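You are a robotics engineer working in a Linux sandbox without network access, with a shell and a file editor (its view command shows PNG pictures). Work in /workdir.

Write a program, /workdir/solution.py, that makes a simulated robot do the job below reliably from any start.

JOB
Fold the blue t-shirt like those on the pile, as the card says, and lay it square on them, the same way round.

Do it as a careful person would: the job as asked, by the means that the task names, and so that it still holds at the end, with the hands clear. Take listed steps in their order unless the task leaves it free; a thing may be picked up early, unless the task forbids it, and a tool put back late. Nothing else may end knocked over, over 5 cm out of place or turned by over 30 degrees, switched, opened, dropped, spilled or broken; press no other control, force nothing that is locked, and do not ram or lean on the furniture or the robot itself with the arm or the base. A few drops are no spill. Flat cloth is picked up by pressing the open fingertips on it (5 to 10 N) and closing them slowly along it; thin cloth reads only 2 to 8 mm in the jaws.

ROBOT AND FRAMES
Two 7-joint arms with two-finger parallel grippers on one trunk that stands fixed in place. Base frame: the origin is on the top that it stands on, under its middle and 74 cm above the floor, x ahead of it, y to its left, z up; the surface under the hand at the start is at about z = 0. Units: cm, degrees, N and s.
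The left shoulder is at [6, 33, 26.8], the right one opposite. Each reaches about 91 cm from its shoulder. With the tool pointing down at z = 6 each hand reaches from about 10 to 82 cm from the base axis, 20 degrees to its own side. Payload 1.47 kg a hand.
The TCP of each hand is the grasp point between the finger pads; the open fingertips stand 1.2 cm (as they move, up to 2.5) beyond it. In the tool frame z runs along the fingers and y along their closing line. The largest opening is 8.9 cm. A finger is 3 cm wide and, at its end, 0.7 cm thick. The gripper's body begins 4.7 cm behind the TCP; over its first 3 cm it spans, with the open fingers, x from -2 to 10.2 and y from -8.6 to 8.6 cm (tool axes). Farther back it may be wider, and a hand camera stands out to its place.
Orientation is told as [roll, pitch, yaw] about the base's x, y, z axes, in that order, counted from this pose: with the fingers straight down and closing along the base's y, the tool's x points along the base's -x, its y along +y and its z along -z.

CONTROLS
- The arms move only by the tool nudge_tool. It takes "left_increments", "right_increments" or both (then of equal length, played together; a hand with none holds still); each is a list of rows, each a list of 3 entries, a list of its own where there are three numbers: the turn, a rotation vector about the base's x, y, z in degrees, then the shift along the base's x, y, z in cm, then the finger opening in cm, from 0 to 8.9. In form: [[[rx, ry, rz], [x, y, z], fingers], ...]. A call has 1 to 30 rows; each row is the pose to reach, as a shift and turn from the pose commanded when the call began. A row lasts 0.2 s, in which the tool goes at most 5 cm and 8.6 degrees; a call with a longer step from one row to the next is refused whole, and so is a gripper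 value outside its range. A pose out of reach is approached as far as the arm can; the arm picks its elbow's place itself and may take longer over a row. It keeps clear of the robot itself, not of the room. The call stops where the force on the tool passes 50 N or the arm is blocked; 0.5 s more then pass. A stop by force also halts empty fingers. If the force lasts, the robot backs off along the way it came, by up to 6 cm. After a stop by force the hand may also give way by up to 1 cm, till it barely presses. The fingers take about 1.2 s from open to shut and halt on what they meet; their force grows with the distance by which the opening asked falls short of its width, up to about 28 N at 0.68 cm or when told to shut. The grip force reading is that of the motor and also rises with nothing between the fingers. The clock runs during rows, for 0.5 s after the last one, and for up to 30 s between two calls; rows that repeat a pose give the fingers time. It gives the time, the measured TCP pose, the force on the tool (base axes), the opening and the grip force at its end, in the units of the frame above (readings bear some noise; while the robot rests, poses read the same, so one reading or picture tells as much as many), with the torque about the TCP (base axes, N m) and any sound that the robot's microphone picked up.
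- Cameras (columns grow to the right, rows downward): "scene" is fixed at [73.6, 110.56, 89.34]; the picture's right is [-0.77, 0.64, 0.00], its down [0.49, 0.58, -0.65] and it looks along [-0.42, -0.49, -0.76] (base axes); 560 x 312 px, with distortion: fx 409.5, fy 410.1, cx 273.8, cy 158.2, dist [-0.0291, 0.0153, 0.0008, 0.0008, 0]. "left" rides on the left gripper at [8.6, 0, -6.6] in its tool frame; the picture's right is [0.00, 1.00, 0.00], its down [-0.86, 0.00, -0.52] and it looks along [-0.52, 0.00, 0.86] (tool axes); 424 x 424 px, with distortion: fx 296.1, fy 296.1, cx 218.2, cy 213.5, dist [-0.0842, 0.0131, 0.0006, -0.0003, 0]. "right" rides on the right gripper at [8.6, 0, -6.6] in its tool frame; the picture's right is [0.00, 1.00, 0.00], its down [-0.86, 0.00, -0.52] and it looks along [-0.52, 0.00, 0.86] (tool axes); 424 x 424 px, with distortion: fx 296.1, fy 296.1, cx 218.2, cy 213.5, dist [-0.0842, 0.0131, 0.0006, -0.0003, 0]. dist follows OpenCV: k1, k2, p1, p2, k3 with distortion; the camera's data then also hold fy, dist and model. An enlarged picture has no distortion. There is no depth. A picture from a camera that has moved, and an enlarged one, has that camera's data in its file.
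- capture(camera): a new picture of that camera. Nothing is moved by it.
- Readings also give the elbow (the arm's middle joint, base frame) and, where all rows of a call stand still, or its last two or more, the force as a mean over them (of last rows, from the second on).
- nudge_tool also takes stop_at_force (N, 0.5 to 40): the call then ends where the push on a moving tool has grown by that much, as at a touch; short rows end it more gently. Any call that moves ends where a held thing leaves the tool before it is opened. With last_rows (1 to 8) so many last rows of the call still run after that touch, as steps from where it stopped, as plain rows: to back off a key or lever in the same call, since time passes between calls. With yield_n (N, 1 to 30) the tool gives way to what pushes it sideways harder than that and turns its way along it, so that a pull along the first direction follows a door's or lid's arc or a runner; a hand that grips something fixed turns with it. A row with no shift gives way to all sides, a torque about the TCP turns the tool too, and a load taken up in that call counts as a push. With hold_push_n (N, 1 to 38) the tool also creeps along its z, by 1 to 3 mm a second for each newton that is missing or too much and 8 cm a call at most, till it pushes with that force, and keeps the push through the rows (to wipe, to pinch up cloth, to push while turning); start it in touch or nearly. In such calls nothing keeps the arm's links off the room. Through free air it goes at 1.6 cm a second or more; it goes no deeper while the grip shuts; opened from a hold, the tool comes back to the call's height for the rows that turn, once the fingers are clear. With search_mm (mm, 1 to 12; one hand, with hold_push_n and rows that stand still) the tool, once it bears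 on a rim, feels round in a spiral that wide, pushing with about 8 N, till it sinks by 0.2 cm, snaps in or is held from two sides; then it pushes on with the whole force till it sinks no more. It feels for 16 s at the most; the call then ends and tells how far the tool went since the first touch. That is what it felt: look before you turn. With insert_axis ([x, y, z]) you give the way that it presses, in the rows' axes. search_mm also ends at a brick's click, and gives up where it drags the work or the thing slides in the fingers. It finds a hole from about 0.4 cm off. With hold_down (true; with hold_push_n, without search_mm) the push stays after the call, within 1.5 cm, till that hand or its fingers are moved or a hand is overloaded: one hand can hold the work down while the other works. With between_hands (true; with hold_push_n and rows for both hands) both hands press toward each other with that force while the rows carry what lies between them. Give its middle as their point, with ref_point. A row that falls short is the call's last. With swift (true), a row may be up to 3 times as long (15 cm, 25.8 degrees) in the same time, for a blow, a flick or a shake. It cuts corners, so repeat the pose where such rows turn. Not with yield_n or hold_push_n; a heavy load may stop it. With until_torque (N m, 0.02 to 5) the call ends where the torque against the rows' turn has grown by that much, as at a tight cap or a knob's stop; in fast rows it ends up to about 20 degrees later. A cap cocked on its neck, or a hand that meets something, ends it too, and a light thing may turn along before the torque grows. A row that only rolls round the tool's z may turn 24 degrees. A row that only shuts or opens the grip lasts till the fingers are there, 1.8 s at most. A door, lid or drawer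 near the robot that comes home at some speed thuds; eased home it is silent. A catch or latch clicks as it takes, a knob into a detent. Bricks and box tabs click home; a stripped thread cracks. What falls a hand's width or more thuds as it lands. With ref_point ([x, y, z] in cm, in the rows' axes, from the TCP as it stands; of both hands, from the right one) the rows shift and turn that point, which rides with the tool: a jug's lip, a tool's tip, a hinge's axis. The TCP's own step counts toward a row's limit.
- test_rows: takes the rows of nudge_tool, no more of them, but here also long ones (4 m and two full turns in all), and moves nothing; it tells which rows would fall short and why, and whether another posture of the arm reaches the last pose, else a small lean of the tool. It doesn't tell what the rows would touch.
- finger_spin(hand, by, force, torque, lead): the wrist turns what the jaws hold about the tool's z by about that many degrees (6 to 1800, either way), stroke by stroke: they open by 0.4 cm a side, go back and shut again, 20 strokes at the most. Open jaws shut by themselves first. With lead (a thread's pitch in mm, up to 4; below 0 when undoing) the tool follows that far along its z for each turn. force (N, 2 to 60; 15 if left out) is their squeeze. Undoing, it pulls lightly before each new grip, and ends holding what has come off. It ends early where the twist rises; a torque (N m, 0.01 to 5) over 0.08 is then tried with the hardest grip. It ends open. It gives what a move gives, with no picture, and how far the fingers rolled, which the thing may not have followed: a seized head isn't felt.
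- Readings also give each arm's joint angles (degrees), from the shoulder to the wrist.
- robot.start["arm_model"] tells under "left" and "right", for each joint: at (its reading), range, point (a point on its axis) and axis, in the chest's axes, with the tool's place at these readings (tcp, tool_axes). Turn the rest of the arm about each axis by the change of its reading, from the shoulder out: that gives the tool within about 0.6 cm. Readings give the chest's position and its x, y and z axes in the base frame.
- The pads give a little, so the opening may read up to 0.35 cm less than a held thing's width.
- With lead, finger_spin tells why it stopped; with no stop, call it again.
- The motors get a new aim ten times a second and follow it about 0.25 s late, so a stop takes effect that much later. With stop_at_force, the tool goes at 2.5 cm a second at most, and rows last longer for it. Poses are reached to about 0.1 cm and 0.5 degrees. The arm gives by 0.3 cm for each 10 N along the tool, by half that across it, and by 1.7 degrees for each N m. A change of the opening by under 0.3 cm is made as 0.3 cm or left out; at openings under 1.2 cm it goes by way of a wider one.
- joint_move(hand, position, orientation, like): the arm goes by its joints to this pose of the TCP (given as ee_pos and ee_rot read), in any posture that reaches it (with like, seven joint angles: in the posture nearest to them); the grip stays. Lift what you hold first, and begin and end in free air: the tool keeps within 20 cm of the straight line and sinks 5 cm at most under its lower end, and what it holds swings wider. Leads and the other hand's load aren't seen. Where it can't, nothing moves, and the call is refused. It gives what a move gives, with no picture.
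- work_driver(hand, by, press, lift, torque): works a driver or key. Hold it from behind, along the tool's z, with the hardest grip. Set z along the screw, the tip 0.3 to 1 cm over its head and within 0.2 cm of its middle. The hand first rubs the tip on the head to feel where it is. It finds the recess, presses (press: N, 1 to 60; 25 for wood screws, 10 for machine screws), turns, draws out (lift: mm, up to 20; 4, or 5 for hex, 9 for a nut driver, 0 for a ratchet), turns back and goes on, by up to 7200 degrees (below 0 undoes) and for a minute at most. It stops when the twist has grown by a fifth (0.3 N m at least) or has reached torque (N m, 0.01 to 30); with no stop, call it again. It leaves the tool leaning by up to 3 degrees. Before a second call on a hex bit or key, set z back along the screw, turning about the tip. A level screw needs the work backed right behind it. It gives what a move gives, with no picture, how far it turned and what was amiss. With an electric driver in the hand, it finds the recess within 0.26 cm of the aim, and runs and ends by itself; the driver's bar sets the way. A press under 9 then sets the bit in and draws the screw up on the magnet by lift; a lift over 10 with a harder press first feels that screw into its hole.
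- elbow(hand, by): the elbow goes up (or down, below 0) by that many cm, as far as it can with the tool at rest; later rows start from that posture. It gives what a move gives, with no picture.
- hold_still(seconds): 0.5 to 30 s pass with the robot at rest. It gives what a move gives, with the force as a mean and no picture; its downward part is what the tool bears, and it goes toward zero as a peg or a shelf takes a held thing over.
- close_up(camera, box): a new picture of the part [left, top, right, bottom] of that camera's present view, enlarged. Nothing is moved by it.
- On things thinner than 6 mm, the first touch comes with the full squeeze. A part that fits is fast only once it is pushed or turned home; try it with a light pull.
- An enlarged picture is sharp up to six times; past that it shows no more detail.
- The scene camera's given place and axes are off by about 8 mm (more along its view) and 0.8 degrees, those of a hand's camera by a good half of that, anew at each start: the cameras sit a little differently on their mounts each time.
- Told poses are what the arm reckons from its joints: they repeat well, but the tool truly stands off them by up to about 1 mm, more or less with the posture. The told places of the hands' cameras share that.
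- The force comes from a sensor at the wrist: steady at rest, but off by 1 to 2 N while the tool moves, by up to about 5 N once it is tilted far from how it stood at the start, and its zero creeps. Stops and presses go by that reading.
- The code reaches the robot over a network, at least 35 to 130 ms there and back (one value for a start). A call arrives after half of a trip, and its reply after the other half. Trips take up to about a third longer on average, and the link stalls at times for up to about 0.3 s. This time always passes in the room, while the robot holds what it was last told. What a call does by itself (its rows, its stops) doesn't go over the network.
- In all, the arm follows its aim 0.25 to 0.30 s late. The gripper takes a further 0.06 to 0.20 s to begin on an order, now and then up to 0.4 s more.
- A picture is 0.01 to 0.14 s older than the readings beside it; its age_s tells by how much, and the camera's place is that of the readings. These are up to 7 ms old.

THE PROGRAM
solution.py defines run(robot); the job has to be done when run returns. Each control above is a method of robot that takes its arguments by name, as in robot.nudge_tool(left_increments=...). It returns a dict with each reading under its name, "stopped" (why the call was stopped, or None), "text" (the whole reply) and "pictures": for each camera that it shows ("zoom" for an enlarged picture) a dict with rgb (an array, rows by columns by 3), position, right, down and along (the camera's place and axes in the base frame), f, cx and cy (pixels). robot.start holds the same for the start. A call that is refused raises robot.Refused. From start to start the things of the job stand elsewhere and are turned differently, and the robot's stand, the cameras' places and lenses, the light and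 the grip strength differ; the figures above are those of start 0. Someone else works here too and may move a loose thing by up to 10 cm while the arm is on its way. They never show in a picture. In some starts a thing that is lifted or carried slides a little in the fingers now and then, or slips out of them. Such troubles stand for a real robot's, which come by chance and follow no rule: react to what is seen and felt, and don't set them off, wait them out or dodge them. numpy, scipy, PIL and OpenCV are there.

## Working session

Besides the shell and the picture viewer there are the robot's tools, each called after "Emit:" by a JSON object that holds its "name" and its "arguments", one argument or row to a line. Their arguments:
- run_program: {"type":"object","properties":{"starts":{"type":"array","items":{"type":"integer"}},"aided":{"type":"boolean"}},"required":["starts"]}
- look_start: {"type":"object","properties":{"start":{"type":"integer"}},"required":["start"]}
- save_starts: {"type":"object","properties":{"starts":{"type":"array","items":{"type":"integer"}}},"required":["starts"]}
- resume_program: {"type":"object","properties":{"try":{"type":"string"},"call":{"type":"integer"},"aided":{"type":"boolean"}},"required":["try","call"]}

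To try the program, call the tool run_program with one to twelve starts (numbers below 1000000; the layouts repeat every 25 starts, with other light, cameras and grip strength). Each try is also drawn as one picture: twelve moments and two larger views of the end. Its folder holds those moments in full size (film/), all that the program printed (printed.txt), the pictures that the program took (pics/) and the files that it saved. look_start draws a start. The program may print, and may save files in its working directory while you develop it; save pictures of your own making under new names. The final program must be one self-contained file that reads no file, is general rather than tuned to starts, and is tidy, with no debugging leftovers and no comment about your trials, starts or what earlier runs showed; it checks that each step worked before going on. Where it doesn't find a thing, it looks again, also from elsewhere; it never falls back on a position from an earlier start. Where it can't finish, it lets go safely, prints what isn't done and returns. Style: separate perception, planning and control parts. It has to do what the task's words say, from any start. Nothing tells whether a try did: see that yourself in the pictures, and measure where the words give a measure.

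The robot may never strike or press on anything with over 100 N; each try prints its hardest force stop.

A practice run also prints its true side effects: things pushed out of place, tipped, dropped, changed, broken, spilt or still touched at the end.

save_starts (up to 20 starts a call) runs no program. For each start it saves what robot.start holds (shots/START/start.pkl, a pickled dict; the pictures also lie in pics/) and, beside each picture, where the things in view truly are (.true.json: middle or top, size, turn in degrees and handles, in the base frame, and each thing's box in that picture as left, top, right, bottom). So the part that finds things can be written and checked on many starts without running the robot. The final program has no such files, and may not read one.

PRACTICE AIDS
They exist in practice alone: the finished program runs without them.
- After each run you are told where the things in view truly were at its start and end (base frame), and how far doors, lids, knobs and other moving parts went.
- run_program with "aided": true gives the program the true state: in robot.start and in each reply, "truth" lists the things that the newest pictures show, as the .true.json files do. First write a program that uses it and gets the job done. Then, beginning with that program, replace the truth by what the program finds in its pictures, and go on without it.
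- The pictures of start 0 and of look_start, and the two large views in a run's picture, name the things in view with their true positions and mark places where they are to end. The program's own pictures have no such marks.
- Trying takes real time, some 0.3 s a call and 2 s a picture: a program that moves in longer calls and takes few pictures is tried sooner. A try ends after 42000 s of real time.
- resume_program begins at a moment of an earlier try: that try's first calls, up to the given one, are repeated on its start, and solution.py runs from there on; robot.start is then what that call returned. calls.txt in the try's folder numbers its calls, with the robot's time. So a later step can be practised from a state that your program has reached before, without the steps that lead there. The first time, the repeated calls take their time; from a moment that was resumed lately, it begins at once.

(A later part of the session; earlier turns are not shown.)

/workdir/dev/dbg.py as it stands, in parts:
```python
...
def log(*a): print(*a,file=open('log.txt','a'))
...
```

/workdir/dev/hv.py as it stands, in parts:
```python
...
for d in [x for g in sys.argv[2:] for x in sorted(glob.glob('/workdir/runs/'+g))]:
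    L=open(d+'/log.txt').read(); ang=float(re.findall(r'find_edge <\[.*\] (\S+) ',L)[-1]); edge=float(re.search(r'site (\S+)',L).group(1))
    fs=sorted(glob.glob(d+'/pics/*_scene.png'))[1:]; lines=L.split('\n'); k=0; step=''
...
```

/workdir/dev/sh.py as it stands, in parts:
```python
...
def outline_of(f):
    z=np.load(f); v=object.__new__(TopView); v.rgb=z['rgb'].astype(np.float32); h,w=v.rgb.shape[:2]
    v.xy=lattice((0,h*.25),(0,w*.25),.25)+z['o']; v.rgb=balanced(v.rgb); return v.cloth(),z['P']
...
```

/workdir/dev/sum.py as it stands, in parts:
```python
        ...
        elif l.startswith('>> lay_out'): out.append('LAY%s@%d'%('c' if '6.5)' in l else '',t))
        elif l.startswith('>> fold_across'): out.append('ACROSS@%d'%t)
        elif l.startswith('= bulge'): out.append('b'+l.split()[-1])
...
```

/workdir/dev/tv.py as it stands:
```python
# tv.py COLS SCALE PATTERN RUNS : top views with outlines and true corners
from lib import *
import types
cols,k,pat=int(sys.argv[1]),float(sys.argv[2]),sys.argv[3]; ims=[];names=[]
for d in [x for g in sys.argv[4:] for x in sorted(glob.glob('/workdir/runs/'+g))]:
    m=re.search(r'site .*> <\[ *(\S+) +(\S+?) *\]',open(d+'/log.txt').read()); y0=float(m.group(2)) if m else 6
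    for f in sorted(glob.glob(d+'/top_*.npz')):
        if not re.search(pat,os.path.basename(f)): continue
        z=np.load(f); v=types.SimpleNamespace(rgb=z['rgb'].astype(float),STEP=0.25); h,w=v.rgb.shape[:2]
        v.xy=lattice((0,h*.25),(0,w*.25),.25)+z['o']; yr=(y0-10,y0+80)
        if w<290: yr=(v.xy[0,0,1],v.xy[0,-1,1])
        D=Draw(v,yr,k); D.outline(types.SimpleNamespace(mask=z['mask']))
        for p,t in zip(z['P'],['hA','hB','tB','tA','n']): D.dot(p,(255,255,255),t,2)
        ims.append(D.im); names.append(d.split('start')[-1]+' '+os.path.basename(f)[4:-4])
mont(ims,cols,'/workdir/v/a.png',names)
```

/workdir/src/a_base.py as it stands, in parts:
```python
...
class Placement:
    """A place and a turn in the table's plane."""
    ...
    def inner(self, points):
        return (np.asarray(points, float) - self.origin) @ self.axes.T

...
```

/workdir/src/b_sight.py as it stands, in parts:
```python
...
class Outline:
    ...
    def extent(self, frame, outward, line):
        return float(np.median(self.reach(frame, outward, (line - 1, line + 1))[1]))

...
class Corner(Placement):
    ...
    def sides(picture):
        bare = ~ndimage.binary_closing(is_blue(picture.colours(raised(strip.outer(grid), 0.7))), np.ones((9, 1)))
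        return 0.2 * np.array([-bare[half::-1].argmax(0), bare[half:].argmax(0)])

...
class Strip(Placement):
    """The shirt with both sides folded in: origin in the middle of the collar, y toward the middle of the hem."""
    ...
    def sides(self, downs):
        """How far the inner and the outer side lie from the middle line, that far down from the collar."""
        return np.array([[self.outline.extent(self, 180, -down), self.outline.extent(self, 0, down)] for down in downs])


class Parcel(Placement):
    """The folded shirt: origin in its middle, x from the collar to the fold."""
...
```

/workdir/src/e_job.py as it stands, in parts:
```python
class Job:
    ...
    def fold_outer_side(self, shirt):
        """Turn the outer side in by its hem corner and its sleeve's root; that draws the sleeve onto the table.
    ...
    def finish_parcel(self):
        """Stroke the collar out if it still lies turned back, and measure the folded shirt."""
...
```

Emit:
{"name": "run_program", "arguments": {
  "starts": [302,304,307,309,312,314,315,317,320,322,323,324],
  "aided": true
}}

```text
start 302: the program ran to its end; ended at 931 s after 333 calls; force stops 0; side effects: esd pile was pushed out of place; esd pile is still touched; picture: runs/040_start302/film.png
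truly, at the start (base frame, cm): blue t-shirt middle [25.6, 6.5, 4.3], its own corners (two of the hem, then the upper outer ends) [[27.7, 3.4, 0.3], [25.6, -1.6, 0.2], [17.2, 8.7, 0.1], [33.3, 17.6, 0.1]], the middle of its top edge [26.2, 6.6, 0.9], 13% lying open; folding card middle [36.4, 54.6, 10.7], turned 48.0 degrees; folded blue t-shirt middle [61.4, 30.6, 2.9], turned 46.0 degrees; folded blue t-shirt middle [60.6, 32.4, 0.9], turned 44.0 degrees
truly, at the end (base frame, cm): blue t-shirt middle [23.9, -11.5, 1.1], its own corners (two of the hem, then the upper outer ends) [[12.8, -5.8, 1.4], [19.4, 0.1, 0.7], [23.3, -4.5, 1.1], [22.1, -3.3, 2.1]], the middle of its top edge [12.0, 2.2, 0.2], 29% lying open; folded blue t-shirt middle [50.2, 15.1, 2.9], turned 53.0 degrees; folded blue t-shirt middle [48.8, 16.0, 0.9], turned 51.0 degrees; folding card middle [36.4, 54.6, 10.7], turned 48.0 degrees
Attempt 1 failed: the folded shirt did not turn.

start 304: the program ran to its end; ended at 935 s after 336 calls; force stops 0; side effects: esd pile was pushed out of place; esd tee is still touched; picture: runs/040_start304/film.png
truly, at the start (base frame, cm): blue t-shirt middle [40.9, 22.6, 4.3], its own corners (two of the hem, then the upper outer ends) [[44.3, 21.0, 0.3], [45.1, 15.7, 0.2], [32.6, 19.9, 0.1], [41.4, 36.0, 0.1]], the middle of its top edge [41.3, 22.9, 0.9], 13% lying open; folding card middle [47.7, 75.1, 10.7], turned 56.0 degrees; folded blue t-shirt middle [69.6, 48.0, 2.9], turned 50.0 degrees; folded blue t-shirt middle [68.5, 49.3, 0.9], turned 47.0 degrees
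truly, at the end (base frame, cm): blue t-shirt middle [64.7, 8.3, 36.4], its own corners (two of the hem, then the upper outer ends) [[40.2, -16.1, 56.5], [51.0, -3.4, 17.6], [75.4, 27.0, 48.4], [64.7, 6.9, 10.6]], the middle of its top edge [81.5, 25.3, 38.4], 17% lying open
Attempt 1 failed: forced retry.

start 307: the program ran to its end; ended at 933 s after 326 calls; force stops 0; side effects: esd pile was pushed out of place; esd tee is still touched; picture: runs/040_start307/film.png
truly, at the start (base frame, cm): blue t-shirt middle [32.3, 11.5, 4.3], its own corners (two of the hem, then the upper outer ends) [[34.5, 8.4, 0.3], [32.7, 3.3, 0.2], [23.7, 13.0, 0.1], [39.1, 23.0, 0.1]], the middle of its top edge [32.8, 11.6, 0.9], 13% lying open; folded blue t-shirt middle [58.0, 31.1, 2.9], turned 40.0 degrees; folded blue t-shirt middle [57.9, 33.3, 0.9], turned 38.0 degrees; folding card middle [39.5, 62.0, 10.7], turned 54.0 degrees
truly, at the end (base frame, cm): blue t-shirt middle [40.3, 14.4, 0.7], its own corners (two of the hem, then the upper outer ends) [[60.1, 44.5, 0.7], [70.5, 35.2, 1.8], [41.1, -13.4, 0.6], [30.4, -0.8, 1.2]], the middle of its top edge [17.5, -5.5, 0.2], 59% lying open; folded blue t-shirt middle [80.5, 50.4, 2.9], turned 41.0 degrees; folded blue t-shirt middle [80.3, 52.5, 0.9], turned 39.0 degrees; folding card middle [39.5, 62.0, 10.7], turned 54.0 degrees
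Attempt 1 failed: the shirt is not folded neatly and to size.
Attempt 2 failed: the fingers get no hold of the cloth.

start 309: the program ran to its end; ended at 712 s after 261 calls; force stops 0; side effects: esd pile was pushed out of place; picture: runs/040_start309/film.png
truly, at the start (base frame, cm): blue t-shirt middle [31.0, 7.6, 4.3], its own corners (two of the hem, then the upper outer ends) [[34.3, 6.0, 0.3], [35.2, 0.6, 0.2], [22.6, 5.0, 0.1], [31.7, 21.0, 0.1]], the middle of its top edge [31.4, 7.9, 0.9], 13% lying open; folding card middle [29.1, 54.8, 10.7], turned 35.0 degrees; folded blue t-shirt middle [54.3, 31.0, 2.9], turned 47.0 degrees; folded blue t-shirt middle [53.5, 32.7, 0.9], turned 44.0 degrees
truly, at the end (base frame, cm): blue t-shirt middle [38.5, 19.3, 0.3], its own corners (two of the hem, then the upper outer ends) [[74.5, 34.9, 0.9], [56.2, 50.8, 1.7], [27.4, 9.0, 1.1], [45.9, -9.5, -9.2]], the middle of its top edge [15.6, -0.8, 0.2], 68% lying open
Attempt 1 failed: forced retry.

start 312: the program ran to its end; ended at 930 s after 324 calls; force stops 0; side effects: esd pile was pushed out of place; esd tee is still touched; picture: runs/040_start312/film.png
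truly, at the start (base frame, cm): blue t-shirt middle [28.4, 6.9, 4.3], its own corners (two of the hem, then the upper outer ends) [[31.0, 4.2, 0.3], [29.9, -1.1, 0.2], [19.6, 7.3, 0.1], [33.6, 19.3, 0.1]], the middle of its top edge [28.9, 7.1, 0.9], 13% lying open; folded blue t-shirt middle [56.1, 34.2, 2.9], turned 49.0 degrees; folding card middle [25.1, 53.5, 10.7], turned 48.0 degrees; folded blue t-shirt middle [55.1, 35.6, 0.9], turned 47.0 degrees
truly, at the end (base frame, cm): blue t-shirt middle [40.1, 14.9, 0.0], its own corners (two of the hem, then the upper outer ends) [[56.7, 52.4, 0.6], [76.3, 22.7, -0.9], [41.2, -12.1, -9.9], [29.0, 5.6, 1.3]], the middle of its top edge [13.9, -1.4, 0.2], 76% lying open; folded blue t-shirt middle [76.6, 52.9, 2.9], turned 48.0 degrees; folded blue t-shirt middle [75.5, 54.2, 0.9], turned 47.0 degrees
Attempt 1 failed: the shirt is not folded neatly and to size.
Attempt 2 failed: the left hand has no cloth in it.
Attempt 3 failed: the left hand has no cloth in it.

start 314: the program ran to its end; ended at 930 s after 322 calls; force stops 0; side effects: esd pile was pushed out of place; esd tee is still touched; picture: runs/040_start314/film.png
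truly, at the start (base frame, cm): blue t-shirt middle [31.9, 9.0, 4.3], its own corners (two of the hem, then the upper outer ends) [[35.6, 8.0, 0.3], [37.2, 2.9, 0.2], [24.2, 5.1, 0.1], [30.4, 22.4, 0.1]], the middle of its top edge [32.3, 9.4, 0.9], 14% lying open; folded blue t-shirt middle [58.4, 38.4, 2.9], turned 44.0 degrees; folded blue t-shirt middle [57.8, 40.3, 0.9], turned 42.0 degrees; folding card middle [32.1, 62.8, 10.7], turned 52.0 degrees
truly, at the end (base frame, cm): blue t-shirt middle [38.0, 18.8, 0.7], its own corners (two of the hem, then the upper outer ends) [[55.0, 48.2, 2.4], [67.4, 40.1, 2.1], [39.3, -9.2, 0.8], [28.0, 3.5, 0.8]], the middle of its top edge [15.2, -1.0, 0.2], 57% lying open; folded blue t-shirt middle [78.9, 55.1, 2.9], turned 45.0 degrees; folded blue t-shirt middle [78.2, 56.9, 0.9], turned 42.0 degrees; folding card middle [32.1, 62.8, 10.7], turned 52.0 degrees
Attempt 1 failed: the shirt does not come untangled.

start 315: the program ran to its end; ended at 935 s after 335 calls; force stops 0; side effects: esd pile was pushed out of place; esd tee is still touched; picture: runs/040_start315/film.png
truly, at the start (base frame, cm): blue t-shirt middle [31.5, 22.6, 4.3], its own corners (two of the hem, then the upper outer ends) [[35.2, 22.5, 0.3], [38.2, 18.1, 0.2], [25.1, 16.6, 0.1], [26.3, 35.0, 0.1]], the middle of its top edge [31.7, 23.1, 0.9], 13% lying open; folded blue t-shirt middle [27.6, 55.9, 2.9], turned 89.0 degrees; folded blue t-shirt middle [25.9, 56.8, 0.9], turned 87.0 degrees
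truly, at the end (base frame, cm): blue t-shirt middle [32.6, -1.4, 9.9], its own corners (two of the hem, then the upper outer ends) [[35.1, -13.8, 44.8], [29.1, -18.8, 10.2], [25.5, 9.1, 0.1], [32.3, 1.6, 1.6]], the middle of its top edge [37.8, 17.8, 0.2], 18% lying open
Attempt 1 failed: forced retry.

start 317: the program ran to its end; ended at 931 s after 338 calls; force stops 0; side effects: esd pile was pushed out of place; esd tee is still touched; picture: runs/040_start317/film.png
truly, at the start (base frame, cm): blue t-shirt middle [29.8, 15.1, 4.3], its own corners (two of the hem, then the upper outer ends) [[32.5, 12.6, 0.3], [31.6, 7.2, 0.2], [21.1, 15.3, 0.1], [34.6, 27.7, 0.1]], the middle of its top edge [30.3, 15.3, 0.9], 13% lying open; folding card middle [38.5, 67.6, 10.7], turned 44.0 degrees; folded blue t-shirt middle [60.4, 41.6, 2.9], turned 41.0 degrees; folded blue t-shirt middle [60.2, 43.7, 0.9], turned 39.0 degrees
truly, at the end (base frame, cm): blue t-shirt middle [26.8, 4.8, 9.9], its own corners (two of the hem, then the upper outer ends) [[14.4, -5.5, 6.4], [22.4, -4.6, 49.7], [35.6, -2.1, 0.1], [37.1, 15.6, 0.9]], the middle of its top edge [38.1, 9.8, 0.2], 22% lying open; folding card middle [38.5, 67.6, 10.7], turned 44.0 degrees
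Attempt 1 failed: the shirt is not folded neatly and to size.
Attempt 2 failed: forced retry.

start 320: the program ran to its end; ended at 835 s after 296 calls; force stops 0; side effects: esd pile was pushed out of place; picture: runs/040_start320/film.png
truly, at the start (base frame, cm): blue t-shirt middle [29.5, 4.2, 4.3], its own corners (two of the hem, then the upper outer ends) [[32.8, 2.2, 0.3], [33.0, -3.2, 0.2], [21.0, 2.5, 0.1], [31.7, 17.5, 0.1]], the middle of its top edge [30.0, 4.5, 0.9], 13% lying open; folded blue t-shirt middle [58.5, 32.7, 2.9], turned 43.0 degrees; folded blue t-shirt middle [58.0, 34.6, 0.9], turned 41.0 degrees; folding card middle [28.9, 55.5, 10.7], turned 45.0 degrees
truly, at the end (base frame, cm): blue t-shirt middle [40.0, 14.4, 0.3], its own corners (two of the hem, then the upper outer ends) [[58.7, 47.0, 0.4], [76.5, 29.0, 0.8], [45.7, -15.8, -7.9], [29.6, 5.1, 0.7]], the middle of its top edge [16.7, -4.3, 0.2], 68% lying open
Attempt 1 failed: forced retry.

start 322: the program ran to its end; ended at 932 s after 320 calls; force stops 0; side effects: esd pile was pushed out of place; esd tee is still touched; picture: runs/040_start322/film.png
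truly, at the start (base frame, cm): blue t-shirt middle [39.9, 8.0, 4.3], its own corners (two of the hem, then the upper outer ends) [[42.4, 5.1, 0.3], [40.9, -0.1, 0.2], [31.3, 9.0, 0.1], [46.0, 20.0, 0.1]], the middle of its top edge [40.5, 8.1, 0.9], 13% lying open; folding card middle [46.5, 65.5, 10.7], turned 45.0 degrees; folded blue t-shirt middle [64.7, 37.1, 2.9], turned 54.0 degrees; folded blue t-shirt middle [63.3, 37.9, 0.9], turned 52.0 degrees
truly, at the end (base frame, cm): blue t-shirt middle [65.2, 0.8, 33.7], its own corners (two of the hem, then the upper outer ends) [[71.7, 10.5, 22.7], [82.1, 21.8, 52.9], [75.6, 11.8, 5.7], [43.3, -20.8, 55.8]], the middle of its top edge [52.3, -13.2, 20.1], 20% lying open
Attempt 1 failed: the shirt does not lie open.
Attempt 2 failed: the shirt does not lie open.

start 323: the program ran to its end; ended at 933 s after 323 calls; force stops 0; side effects: esd pile was pushed out of place; esd tee is still touched; picture: runs/040_start323/film.png
truly, at the start (base frame, cm): blue t-shirt middle [34.0, 16.5, 4.3], its own corners (two of the hem, then the upper outer ends) [[37.5, 17.9, 0.3], [42.0, 15.0, 0.2], [30.4, 8.5, 0.1], [24.4, 26.0, 0.1]], the middle of its top edge [34.0, 17.0, 0.9], 13% lying open; folded blue t-shirt middle [34.7, 48.0, 2.9], turned 94.0 degrees; folded blue t-shirt middle [33.0, 48.3, 0.9], turned 92.0 degrees
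truly, at the end (base frame, cm): blue t-shirt middle [37.3, 1.7, 20.9], its own corners (two of the hem, then the upper outer ends) [[40.3, 24.0, 0.2], [28.8, 10.3, 0.2], [37.7, 7.0, 35.7], [35.6, -10.6, 8.5]], the middle of its top edge [40.0, -7.1, 45.7], 15% lying open
Attempt 1 failed: the shirt is not folded neatly and to size.

start 324: the program ran to its end; ended at 933 s after 322 calls; force stops 0; side effects: esd pile was pushed out of place; esd tee is still touched; picture: runs/040_start324/film.png
truly, at the start (base frame, cm): blue t-shirt middle [30.5, 7.3, 4.3], its own corners (two of the hem, then the upper outer ends) [[33.8, 5.5, 0.3], [34.2, 0.1, 0.2], [22.1, 5.4, 0.1], [32.2, 20.7, 0.1]], the middle of its top edge [31.0, 7.7, 0.9], 13% lying open; folded blue t-shirt middle [55.7, 35.6, 2.9], turned 45.0 degrees; folded blue t-shirt middle [55.1, 37.4, 0.9], turned 42.0 degrees; folding card middle [35.7, 61.9, 10.7], turned 44.0 degrees
truly, at the end (base frame, cm): blue t-shirt middle [60.4, 3.0, 32.3], its own corners (two of the hem, then the upper outer ends) [[70.1, 4.3, 16.5], [79.7, 24.1, 55.8], [71.4, 13.5, 4.5], [42.8, -13.9, 56.8]], the middle of its top edge [45.7, -6.7, 21.0], 16% lying open
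Attempt 1 failed: the shirt does not lie square on the pile.
```

```bash
cd /workdir; python dev/sum.py '040*' | sed -e 's/the shirt //g'
```

```text
040/302 tailR 66 r29L 69 r23H 75 r24L 61 LAYc@232 62 LAY@273 ACROSS@346 [36.9 28.6] b0.5 !!the folded shirt did not turn')@468 tailR 66 r23 tailR 71 r15L 70 r22HL 74 r24L 62 LAYc@718 62 LAY@758 ACROSS@827 [36.4 28.2] b0.2 CAP
040/304 tailR 67 r23L 68 r21H 76 r24L 64 LAYc@202 61 LAY@244 ACROSS@314 [36.4 28.5] b0.8 STACK STACKED OK !!forced retry')@431 tailR 65 r10 68 r30 tailR 74 r12 tailR 70 r14 tailR 66 r17 tailR 70 r14 tailR CAP
040/307 tailR 63 r26HR 71 r25L 62 LAYc@166 62 LAY@212 ACROSS@286 [36.9 29.7] b1.5 !!is not folded neatly and to size')@325 tailR 63 r12 !!the fingers get no hold of the cloth')@481 tailR 66 r10 68 r35L 61 r14 tailR 67 r23R 66 r19HL 70 r24L 61 LAYc@804 62 LAYc@849 62 LAY@886 CAP
040/309 tailR 67 r27H 74 r24L 62 LAYc@183 59 LAY@222 ACROSS@290 [35.7 29. ] b1.0 STACK STACKED OK !!forced retry')@404 tailR 63 r17 tailR 69 r22L 66 r22HL 76 r22L 63 LAYc@692 CAP
040/312 tailR 69 r26HR 75 r25L 62 LAYc@179 61 LAY@219 ACROSS@291 [36.5 29.8] b2.0 !!is not folded neatly and to size')@326 tailR 51 r18 tailR !!the left hand has no cloth in it')@516 tailR 63 !!the left hand has no cloth in it')@562 tailR 66 r11 67 r30HR 66 r4 69 r25 tailR 74 r26R 69 r22H 73 r24L 62 LAYc@867 61 LAY@908 CAP
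040/314 SHUFFLE tailR 63 r17 tailR 70 r15 tailR 73 r13 tailR 67 r14 tailR 63 r18R 70 r8 71 r32 tailR 71 r15 tailR 71 r31R 71 r19H !!does not come untangled')@655 tailR 64 r23L 69 r22H 72 r24L 63 LAYc@857 62 LAY@896 CAP
040/315 tailR 73 r26L 68 r22H 73 r26L 63 LAYc@205 62 LAY@244 ACROSS@306 [36.2 29. ] b1.0 STACK STACKED OK !!forced retry')@473 tailR 59 r17L 70 r14 tailR 69 r18 tailR 70 r11 68 r34R 48 r22 tailR 73 r19 tailR CAP
040/317 tailR 64 r34HL 72 r24L 62 LAYc@170 62 LAY@211 ACROSS@281 [36.  28.8] b1.9 !!is not folded neatly and to size')@319 tailR 74 r23R 69 r20H 73 r26L 63 LAYc@529 62 LAY@573 ACROSS@641 [34.5 28.9] b0.5 STACK STACKED OK !!forced retry')@762 tailR 73 r18 tailR CAP
040/320 tailR 72 r24L 67 r24H 72 r23L 64 LAYc@239 62 LAY@280 ACROSS@349 [34.7 28.7] b0.2 STACK STACKED OK !!forced retry')@486 tailR 60 r17L 64 r14 tailR 71 r21R 71 r21HR 74 r23L 62 LAYc@817 CAP
040/322 tailR 60 r27HR 74 r22L 62 LAYc@168 62 LAY@210 66 LAYc@248 !!does not lie open')@268 tailR 69 r9 68 r28L 50 r32 tailR 68 r23R 63 r19H 72 r25L 61 LAYc@565 63 LAYc@603 62 LAY@645 !!does not lie open')@661 tailR 62 r28 tailR 71 r26L 58 r23HL 72 r19 tailR CAP
040/323 tailR 72 r20L 66 r20H 71 r21L 59 LAYc@207 62 LAY@246 ACROSS@313 [36.  28.1] b1.6 !!is not folded neatly and to size')@352 tailR 61 r8 65 r15L 60 r11 tailR 61 r13 tailR 73 r11 tailR 60 r11 63 r32R 48 r16 tailR 58 r7 60 r27 tailR CAP
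040/324 SHUFFLE tailR 64 r26R 67 r22HR 71 r24L 62 LAYc@250 62 LAYc@296 63 LAY@337 ACROSS@410 [36.8 29.7] b0.5 STACK !!does not lie square on the pile')@538 tailR 68 r12 tailR 60 r13 tailR 68 r25L 74 r21R 73 r18R 71 r23H CAP
```

```bash
cd /workdir; python dev/tv.py 6 0.9 'finish_parcel' '040*'; grep -H "parcel <\|= bulge" runs/040*/log.txt | sed 's/runs.040_start//;s/.log.txt//' | grep -v finish_parcel | cut -c1-110
```

```text
302:  parcel <[16.9 42.7] -84.9 [36.9 28.6]> mark <[ 0.3 -0.2] 2.0 > collar True
302:  = bulge 0.5
302:  parcel <[23.6  8.2] -17.7 [36.5 28.3]> mark <[ 0.2 -0.2] 1.0 > collar True
302:  parcel <[23.8  7.6] -14.8 [36.5 28.2]> mark <[ 0.1 -0.2] 0.5 > collar True
302:  parcel <[23.8  7.7] -14.8 [36.4 28.1]> mark <[ 0.1 -0.3] 0.5 > collar True
302:  parcel <[23.9  7.6] -14.3 [36.5 28.1]> mark <[ 0.1 -0.3] 0.5 > collar True
302:  parcel <[15.9 41.7] -82.7 [36.4 28.2]> mark <[0.8 0. ] 1.0 > collar True
302:  = bulge 0.2
302:  parcel <[23.5  8.6] -3.6 [36.  28.1]> mark <[ 0.5 -0. ] 1.0 > collar True
304:  parcel <[12.6 37.8] -81.4 [36.4 28.5]> mark <[ 0.4 -0.1] 2.5 > collar True
304:  = bulge 0.8
304:  parcel <[18.9 16.9] 2.2 [36.  28.1]> mark <[ 0.1 -0.6] 2.0 > collar True
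307:  parcel <[18.6 43. ] -87.4 [36.9 29.7]> mark <[0.9 0.3] 2.5 > collar True
307:  = bulge 1.5
309:  parcel <[12.  48.1] -89.8 [35.7 29. ]> mark <[0.7 0. ] 2.0 > collar True
309:  = bulge 1.0
309:  parcel <[18.6 17.7] -3.3 [35.7 29. ]> mark <[ 0.6 -0.1] 1.5 > collar True
312:  parcel <[13.  51.6] -82.9 [36.5 29.8]> mark <[0.6 0.7] 0.5 > collar True
312:  = bulge 2.0
315:  parcel <[30.8  4. ] -86.6 [36.2 29. ]> mark <[0.9 0.2] 0.5 > collar True
315:  = bulge 1.0
315:  parcel <[ 34.6 -20.2] -9.7 [35.6 28.6]> mark <[0.4 0.3] 0.5 > collar True
315:  parcel <[ 34.7 -20.3] -7.9 [35.5 28.5]> mark <[0.2 0.3] -0.5 > collar True
315:  parcel <[ 34.3 -20.1] -4.4 [35.5 28.4]> mark <[0.  0.3] -1.0 > collar True
317:  parcel <[12.7 48.7] -90.3 [36.  28.8]> mark <[1.3 0.3] -0.5 > collar True
317:  = bulge 1.9
317:  parcel <[11.1 48.6] -91.4 [34.5 28.9]> mark <[1.2 0.5] 2.0 > collar True
317:  = bulge 0.5
317:  parcel <[14.6 19.5] 1.1 [34.6 29.6]> mark <[1.1 0.2] 1.5 > collar True
320:  parcel <[16.2 40.8] -85.1 [34.7 28.7]> mark <[0.6 0.4] 2.0 > collar True
320:  = bulge 0.2
320:  parcel <[22.6  8. ] 2.2 [34.6 28.6]> mark <[0.6 0.2] 2.5 > collar True
323:  parcel <[31.1  5.3] -85.1 [36.  28.1]> mark <[ 1.  -0.4] 1.0 > collar True
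323:  = bulge 1.6
324:  parcel <[11.5 50.1] -90.1 [36.8 29.7]> mark <[ 0.2 -0.1] 4.5 > collar True
324:  = bulge 0.5
324:  parcel <[18.8 16.3] 3.4 [36.6 29.6]> mark <[-0.  -0.2] 4.0 > collar True
```

View /workdir/v/a.png

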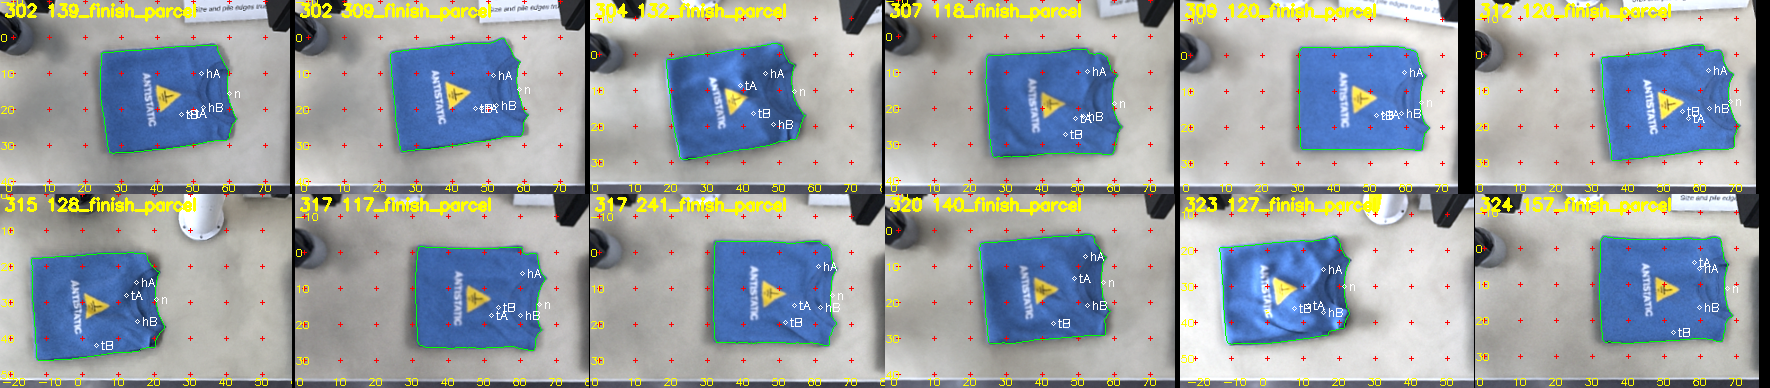

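```bash
cd /workdir; python dev/tv.py 5 1.0 'drape|take_tail' '040_start304' '040_start314'
```

```text
(no output)
```

View /workdir/v/a.png

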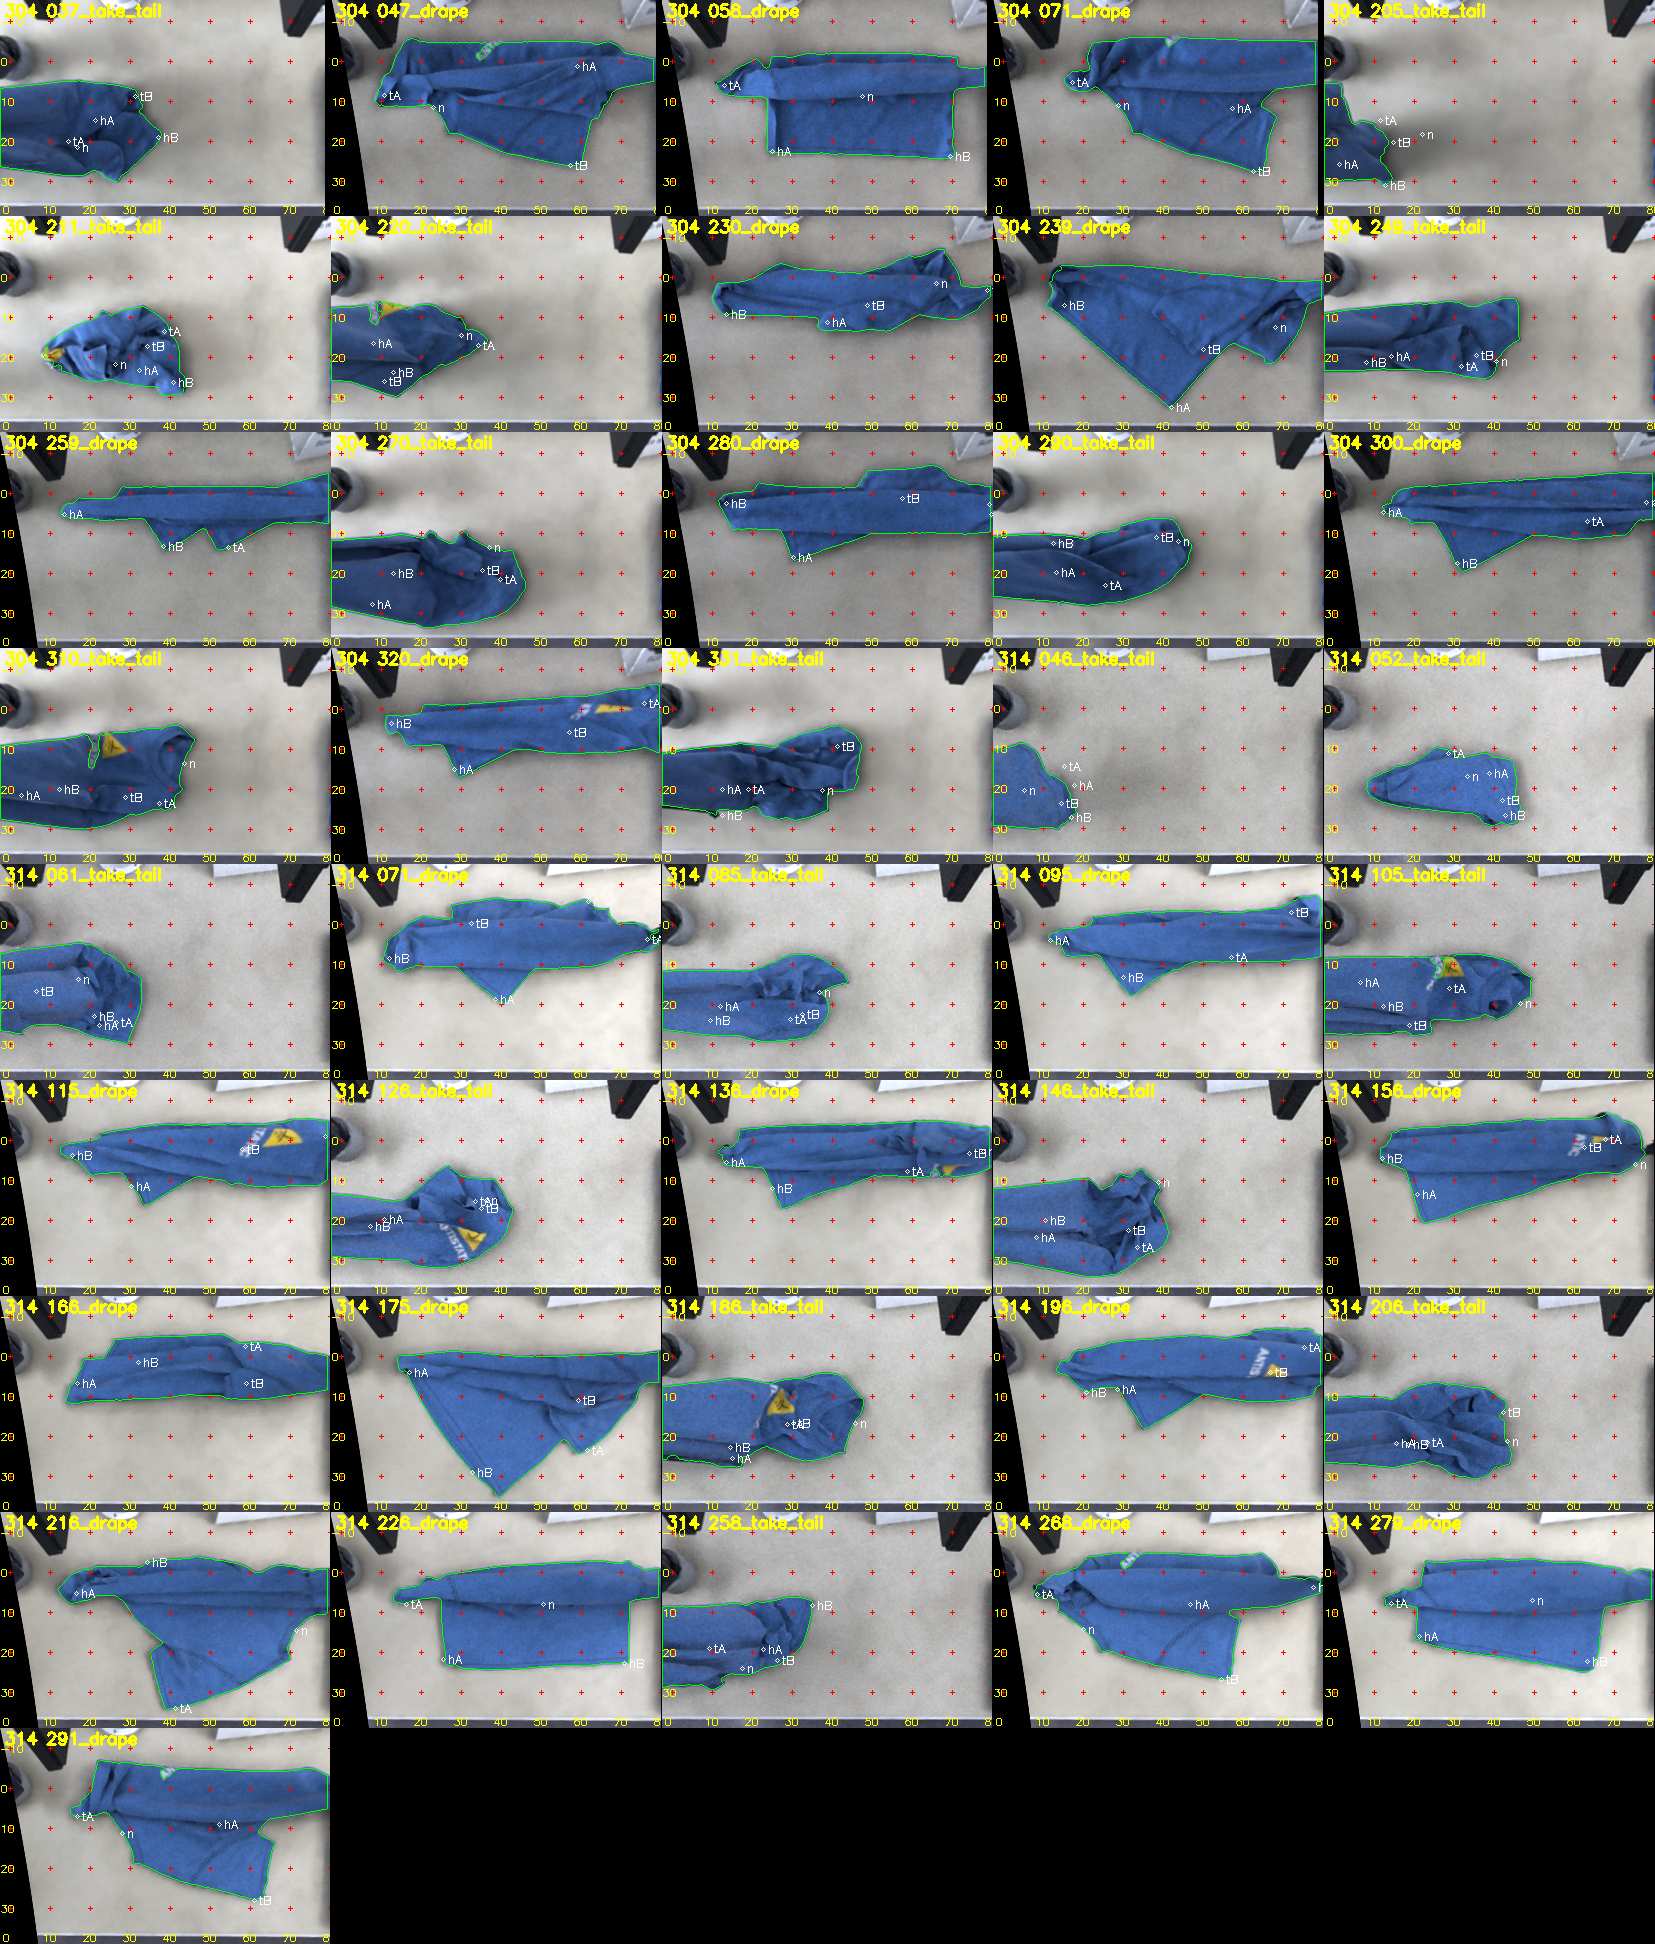

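```bash
cd /workdir; python dev/tv.py 6 0.9 'top_(1[3-9]|[23]\d)\d_drape' '040_start315' '040_start323' '040_start322' '040_start324' '040_start312' '040_start307'
```

```text
(no output)
```

View /workdir/v/a.png

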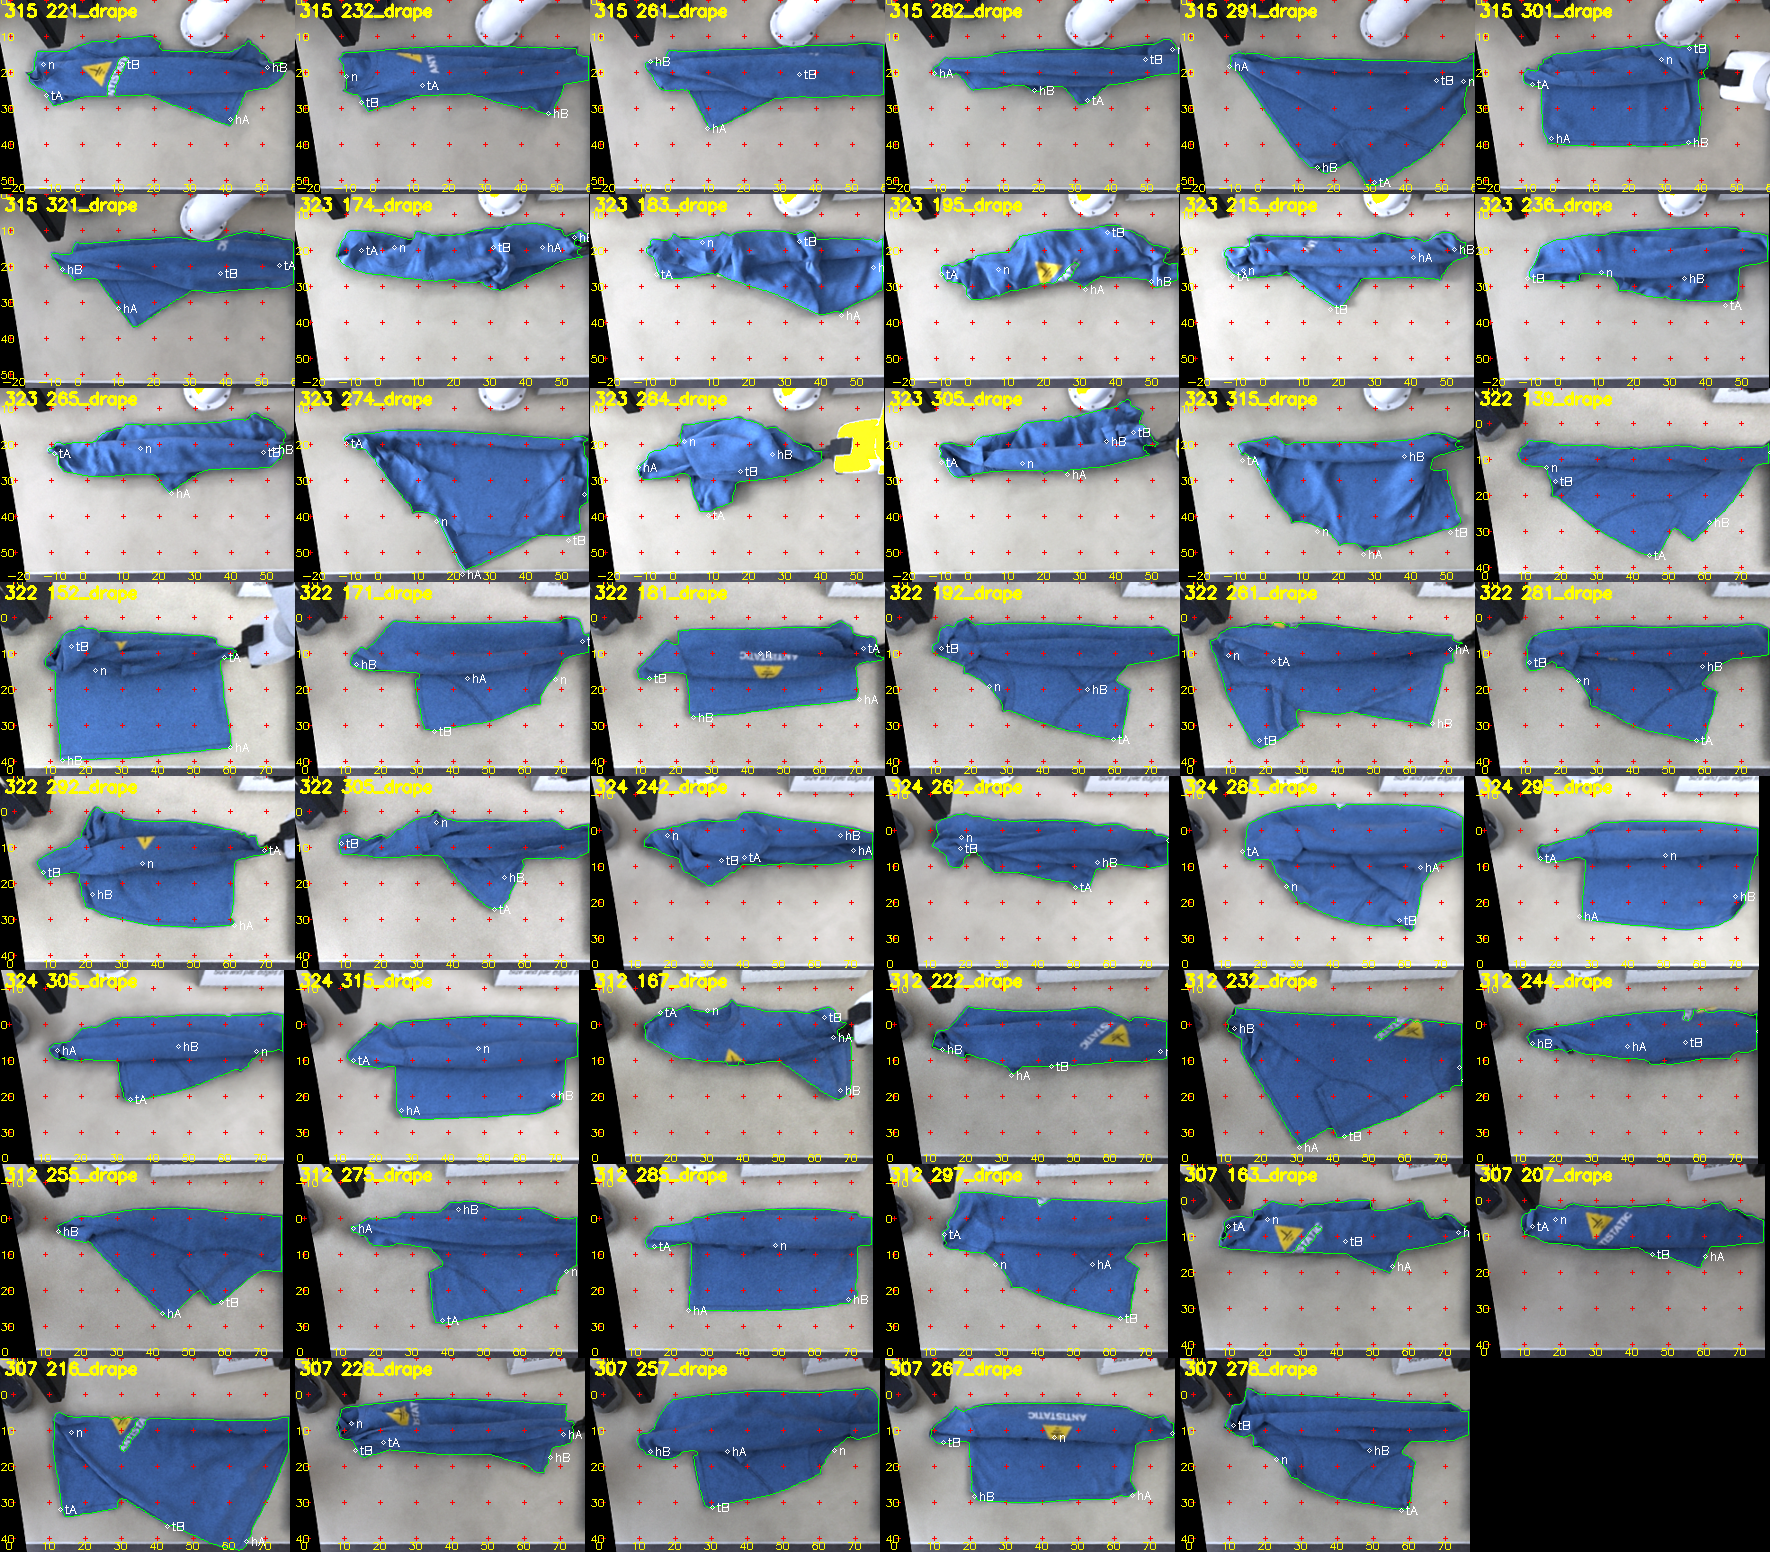

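```bash
cd /workdir/dev; cat > /tmp/y.py <<'EOF'
from sh import *
for d in sorted(glob.glob('/workdir/runs/03[4-6]*')+glob.glob('/workdir/runs/040*')):
    T=open(d+'/log.txt').read(); edge=float(re.search(r'site (\S+)',T).group(1))
    for blk in T.split('>> fold_across')[1:]:
        m=re.search(r'>> finish_parcel.*?#(\d+) pic left',blk,re.S)
        if not m: continue
        f=d+'/top_%03d_finish_parcel.npz'%int(m.group(1))
        if not os.path.exists(f): continue
        blk=blk[:m.end()]
        try: o,P=outline_of(f); p=Parcel(o)
        except Trouble: continue
        b=[]
        for side in (-1,1):
            sh,*hem=[o.extent(p,90*side,side*(p.size[0]/2-down)) for down in (4.6,10,12)]; b.append(max(hem)-sh)
        dr=re.search(r'sideways_shift (\S+)',blk); ln=re.search(r'folding_line <\[ *(\S+) +(\S+?) *\] (\S+)',blk)
        st=re.search(r'<\[ *(\S+) +(\S+?) *\] (\S+)',blk); S=Placement([float(st.group(1)),float(st.group(2))],float(st.group(3)))
        tips=[np.array([[float(x) for x in t.split()] for t in re.findall(r'\| [lr] \[([^]]*)\]',l)]) for l in blk.split('\n') if len(re.findall(r'\| [lr] ',l))==2]
        i=[k for k,t in enumerate(tips) if 16<t[0,2]<18][0]
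        g=S.inner(tips[i-1][:,:2]); e=S.inner(tips[i+1][:,:2])
        sf=sorted(x for x in glob.glob(d+'/top_*fold_outer_side.npz') if x<f)[-1]; so,SP=outline_of(sf)
        sd=Strip.sides(types.SimpleNamespace(outline=so,turned=S.turned),[7,60])
        after=[o.extent(S,180,-v) for v in (e[0,1]-6,)]+[o.extent(S,0,v) for v in (e[1,1]-6,)]
        print(d[-12:].replace('_start','/'),round(edge),'peek in/out',np.round(b,1),'drift',dr and dr.group(1),'lineang',round(float(ln.group(3))-S.angle,1),'grip',g[:,0].round(1),'sh',sd[0].round(1),'hem',sd[1].round(1),'land',e[:,0].mean().round(1),'after',np.round(after,1),'turn',round(p.angle+90-S.angle,1),'mark',p.mark.origin[1].round(1))
EOF
PYTHONPATH=.:$PYTHONPATH python /tmp/y.py
```

```text
Traceback (most recent call last):
  File "/tmp/y.py", line 20, in <module>
    sf=sorted(x for x in glob.glob(d+'/top_*fold_outer_side.npz') if x<f)[-1]; so,SP=outline_of(sf)
       ~~~~~~~~~~~~~~~~~~~~~~~~~~~~~~~~~~~~~~~~~~~~~~~~~~~~~~~~~~~~~~~~~~^^^^
IndexError: list index out of range
```

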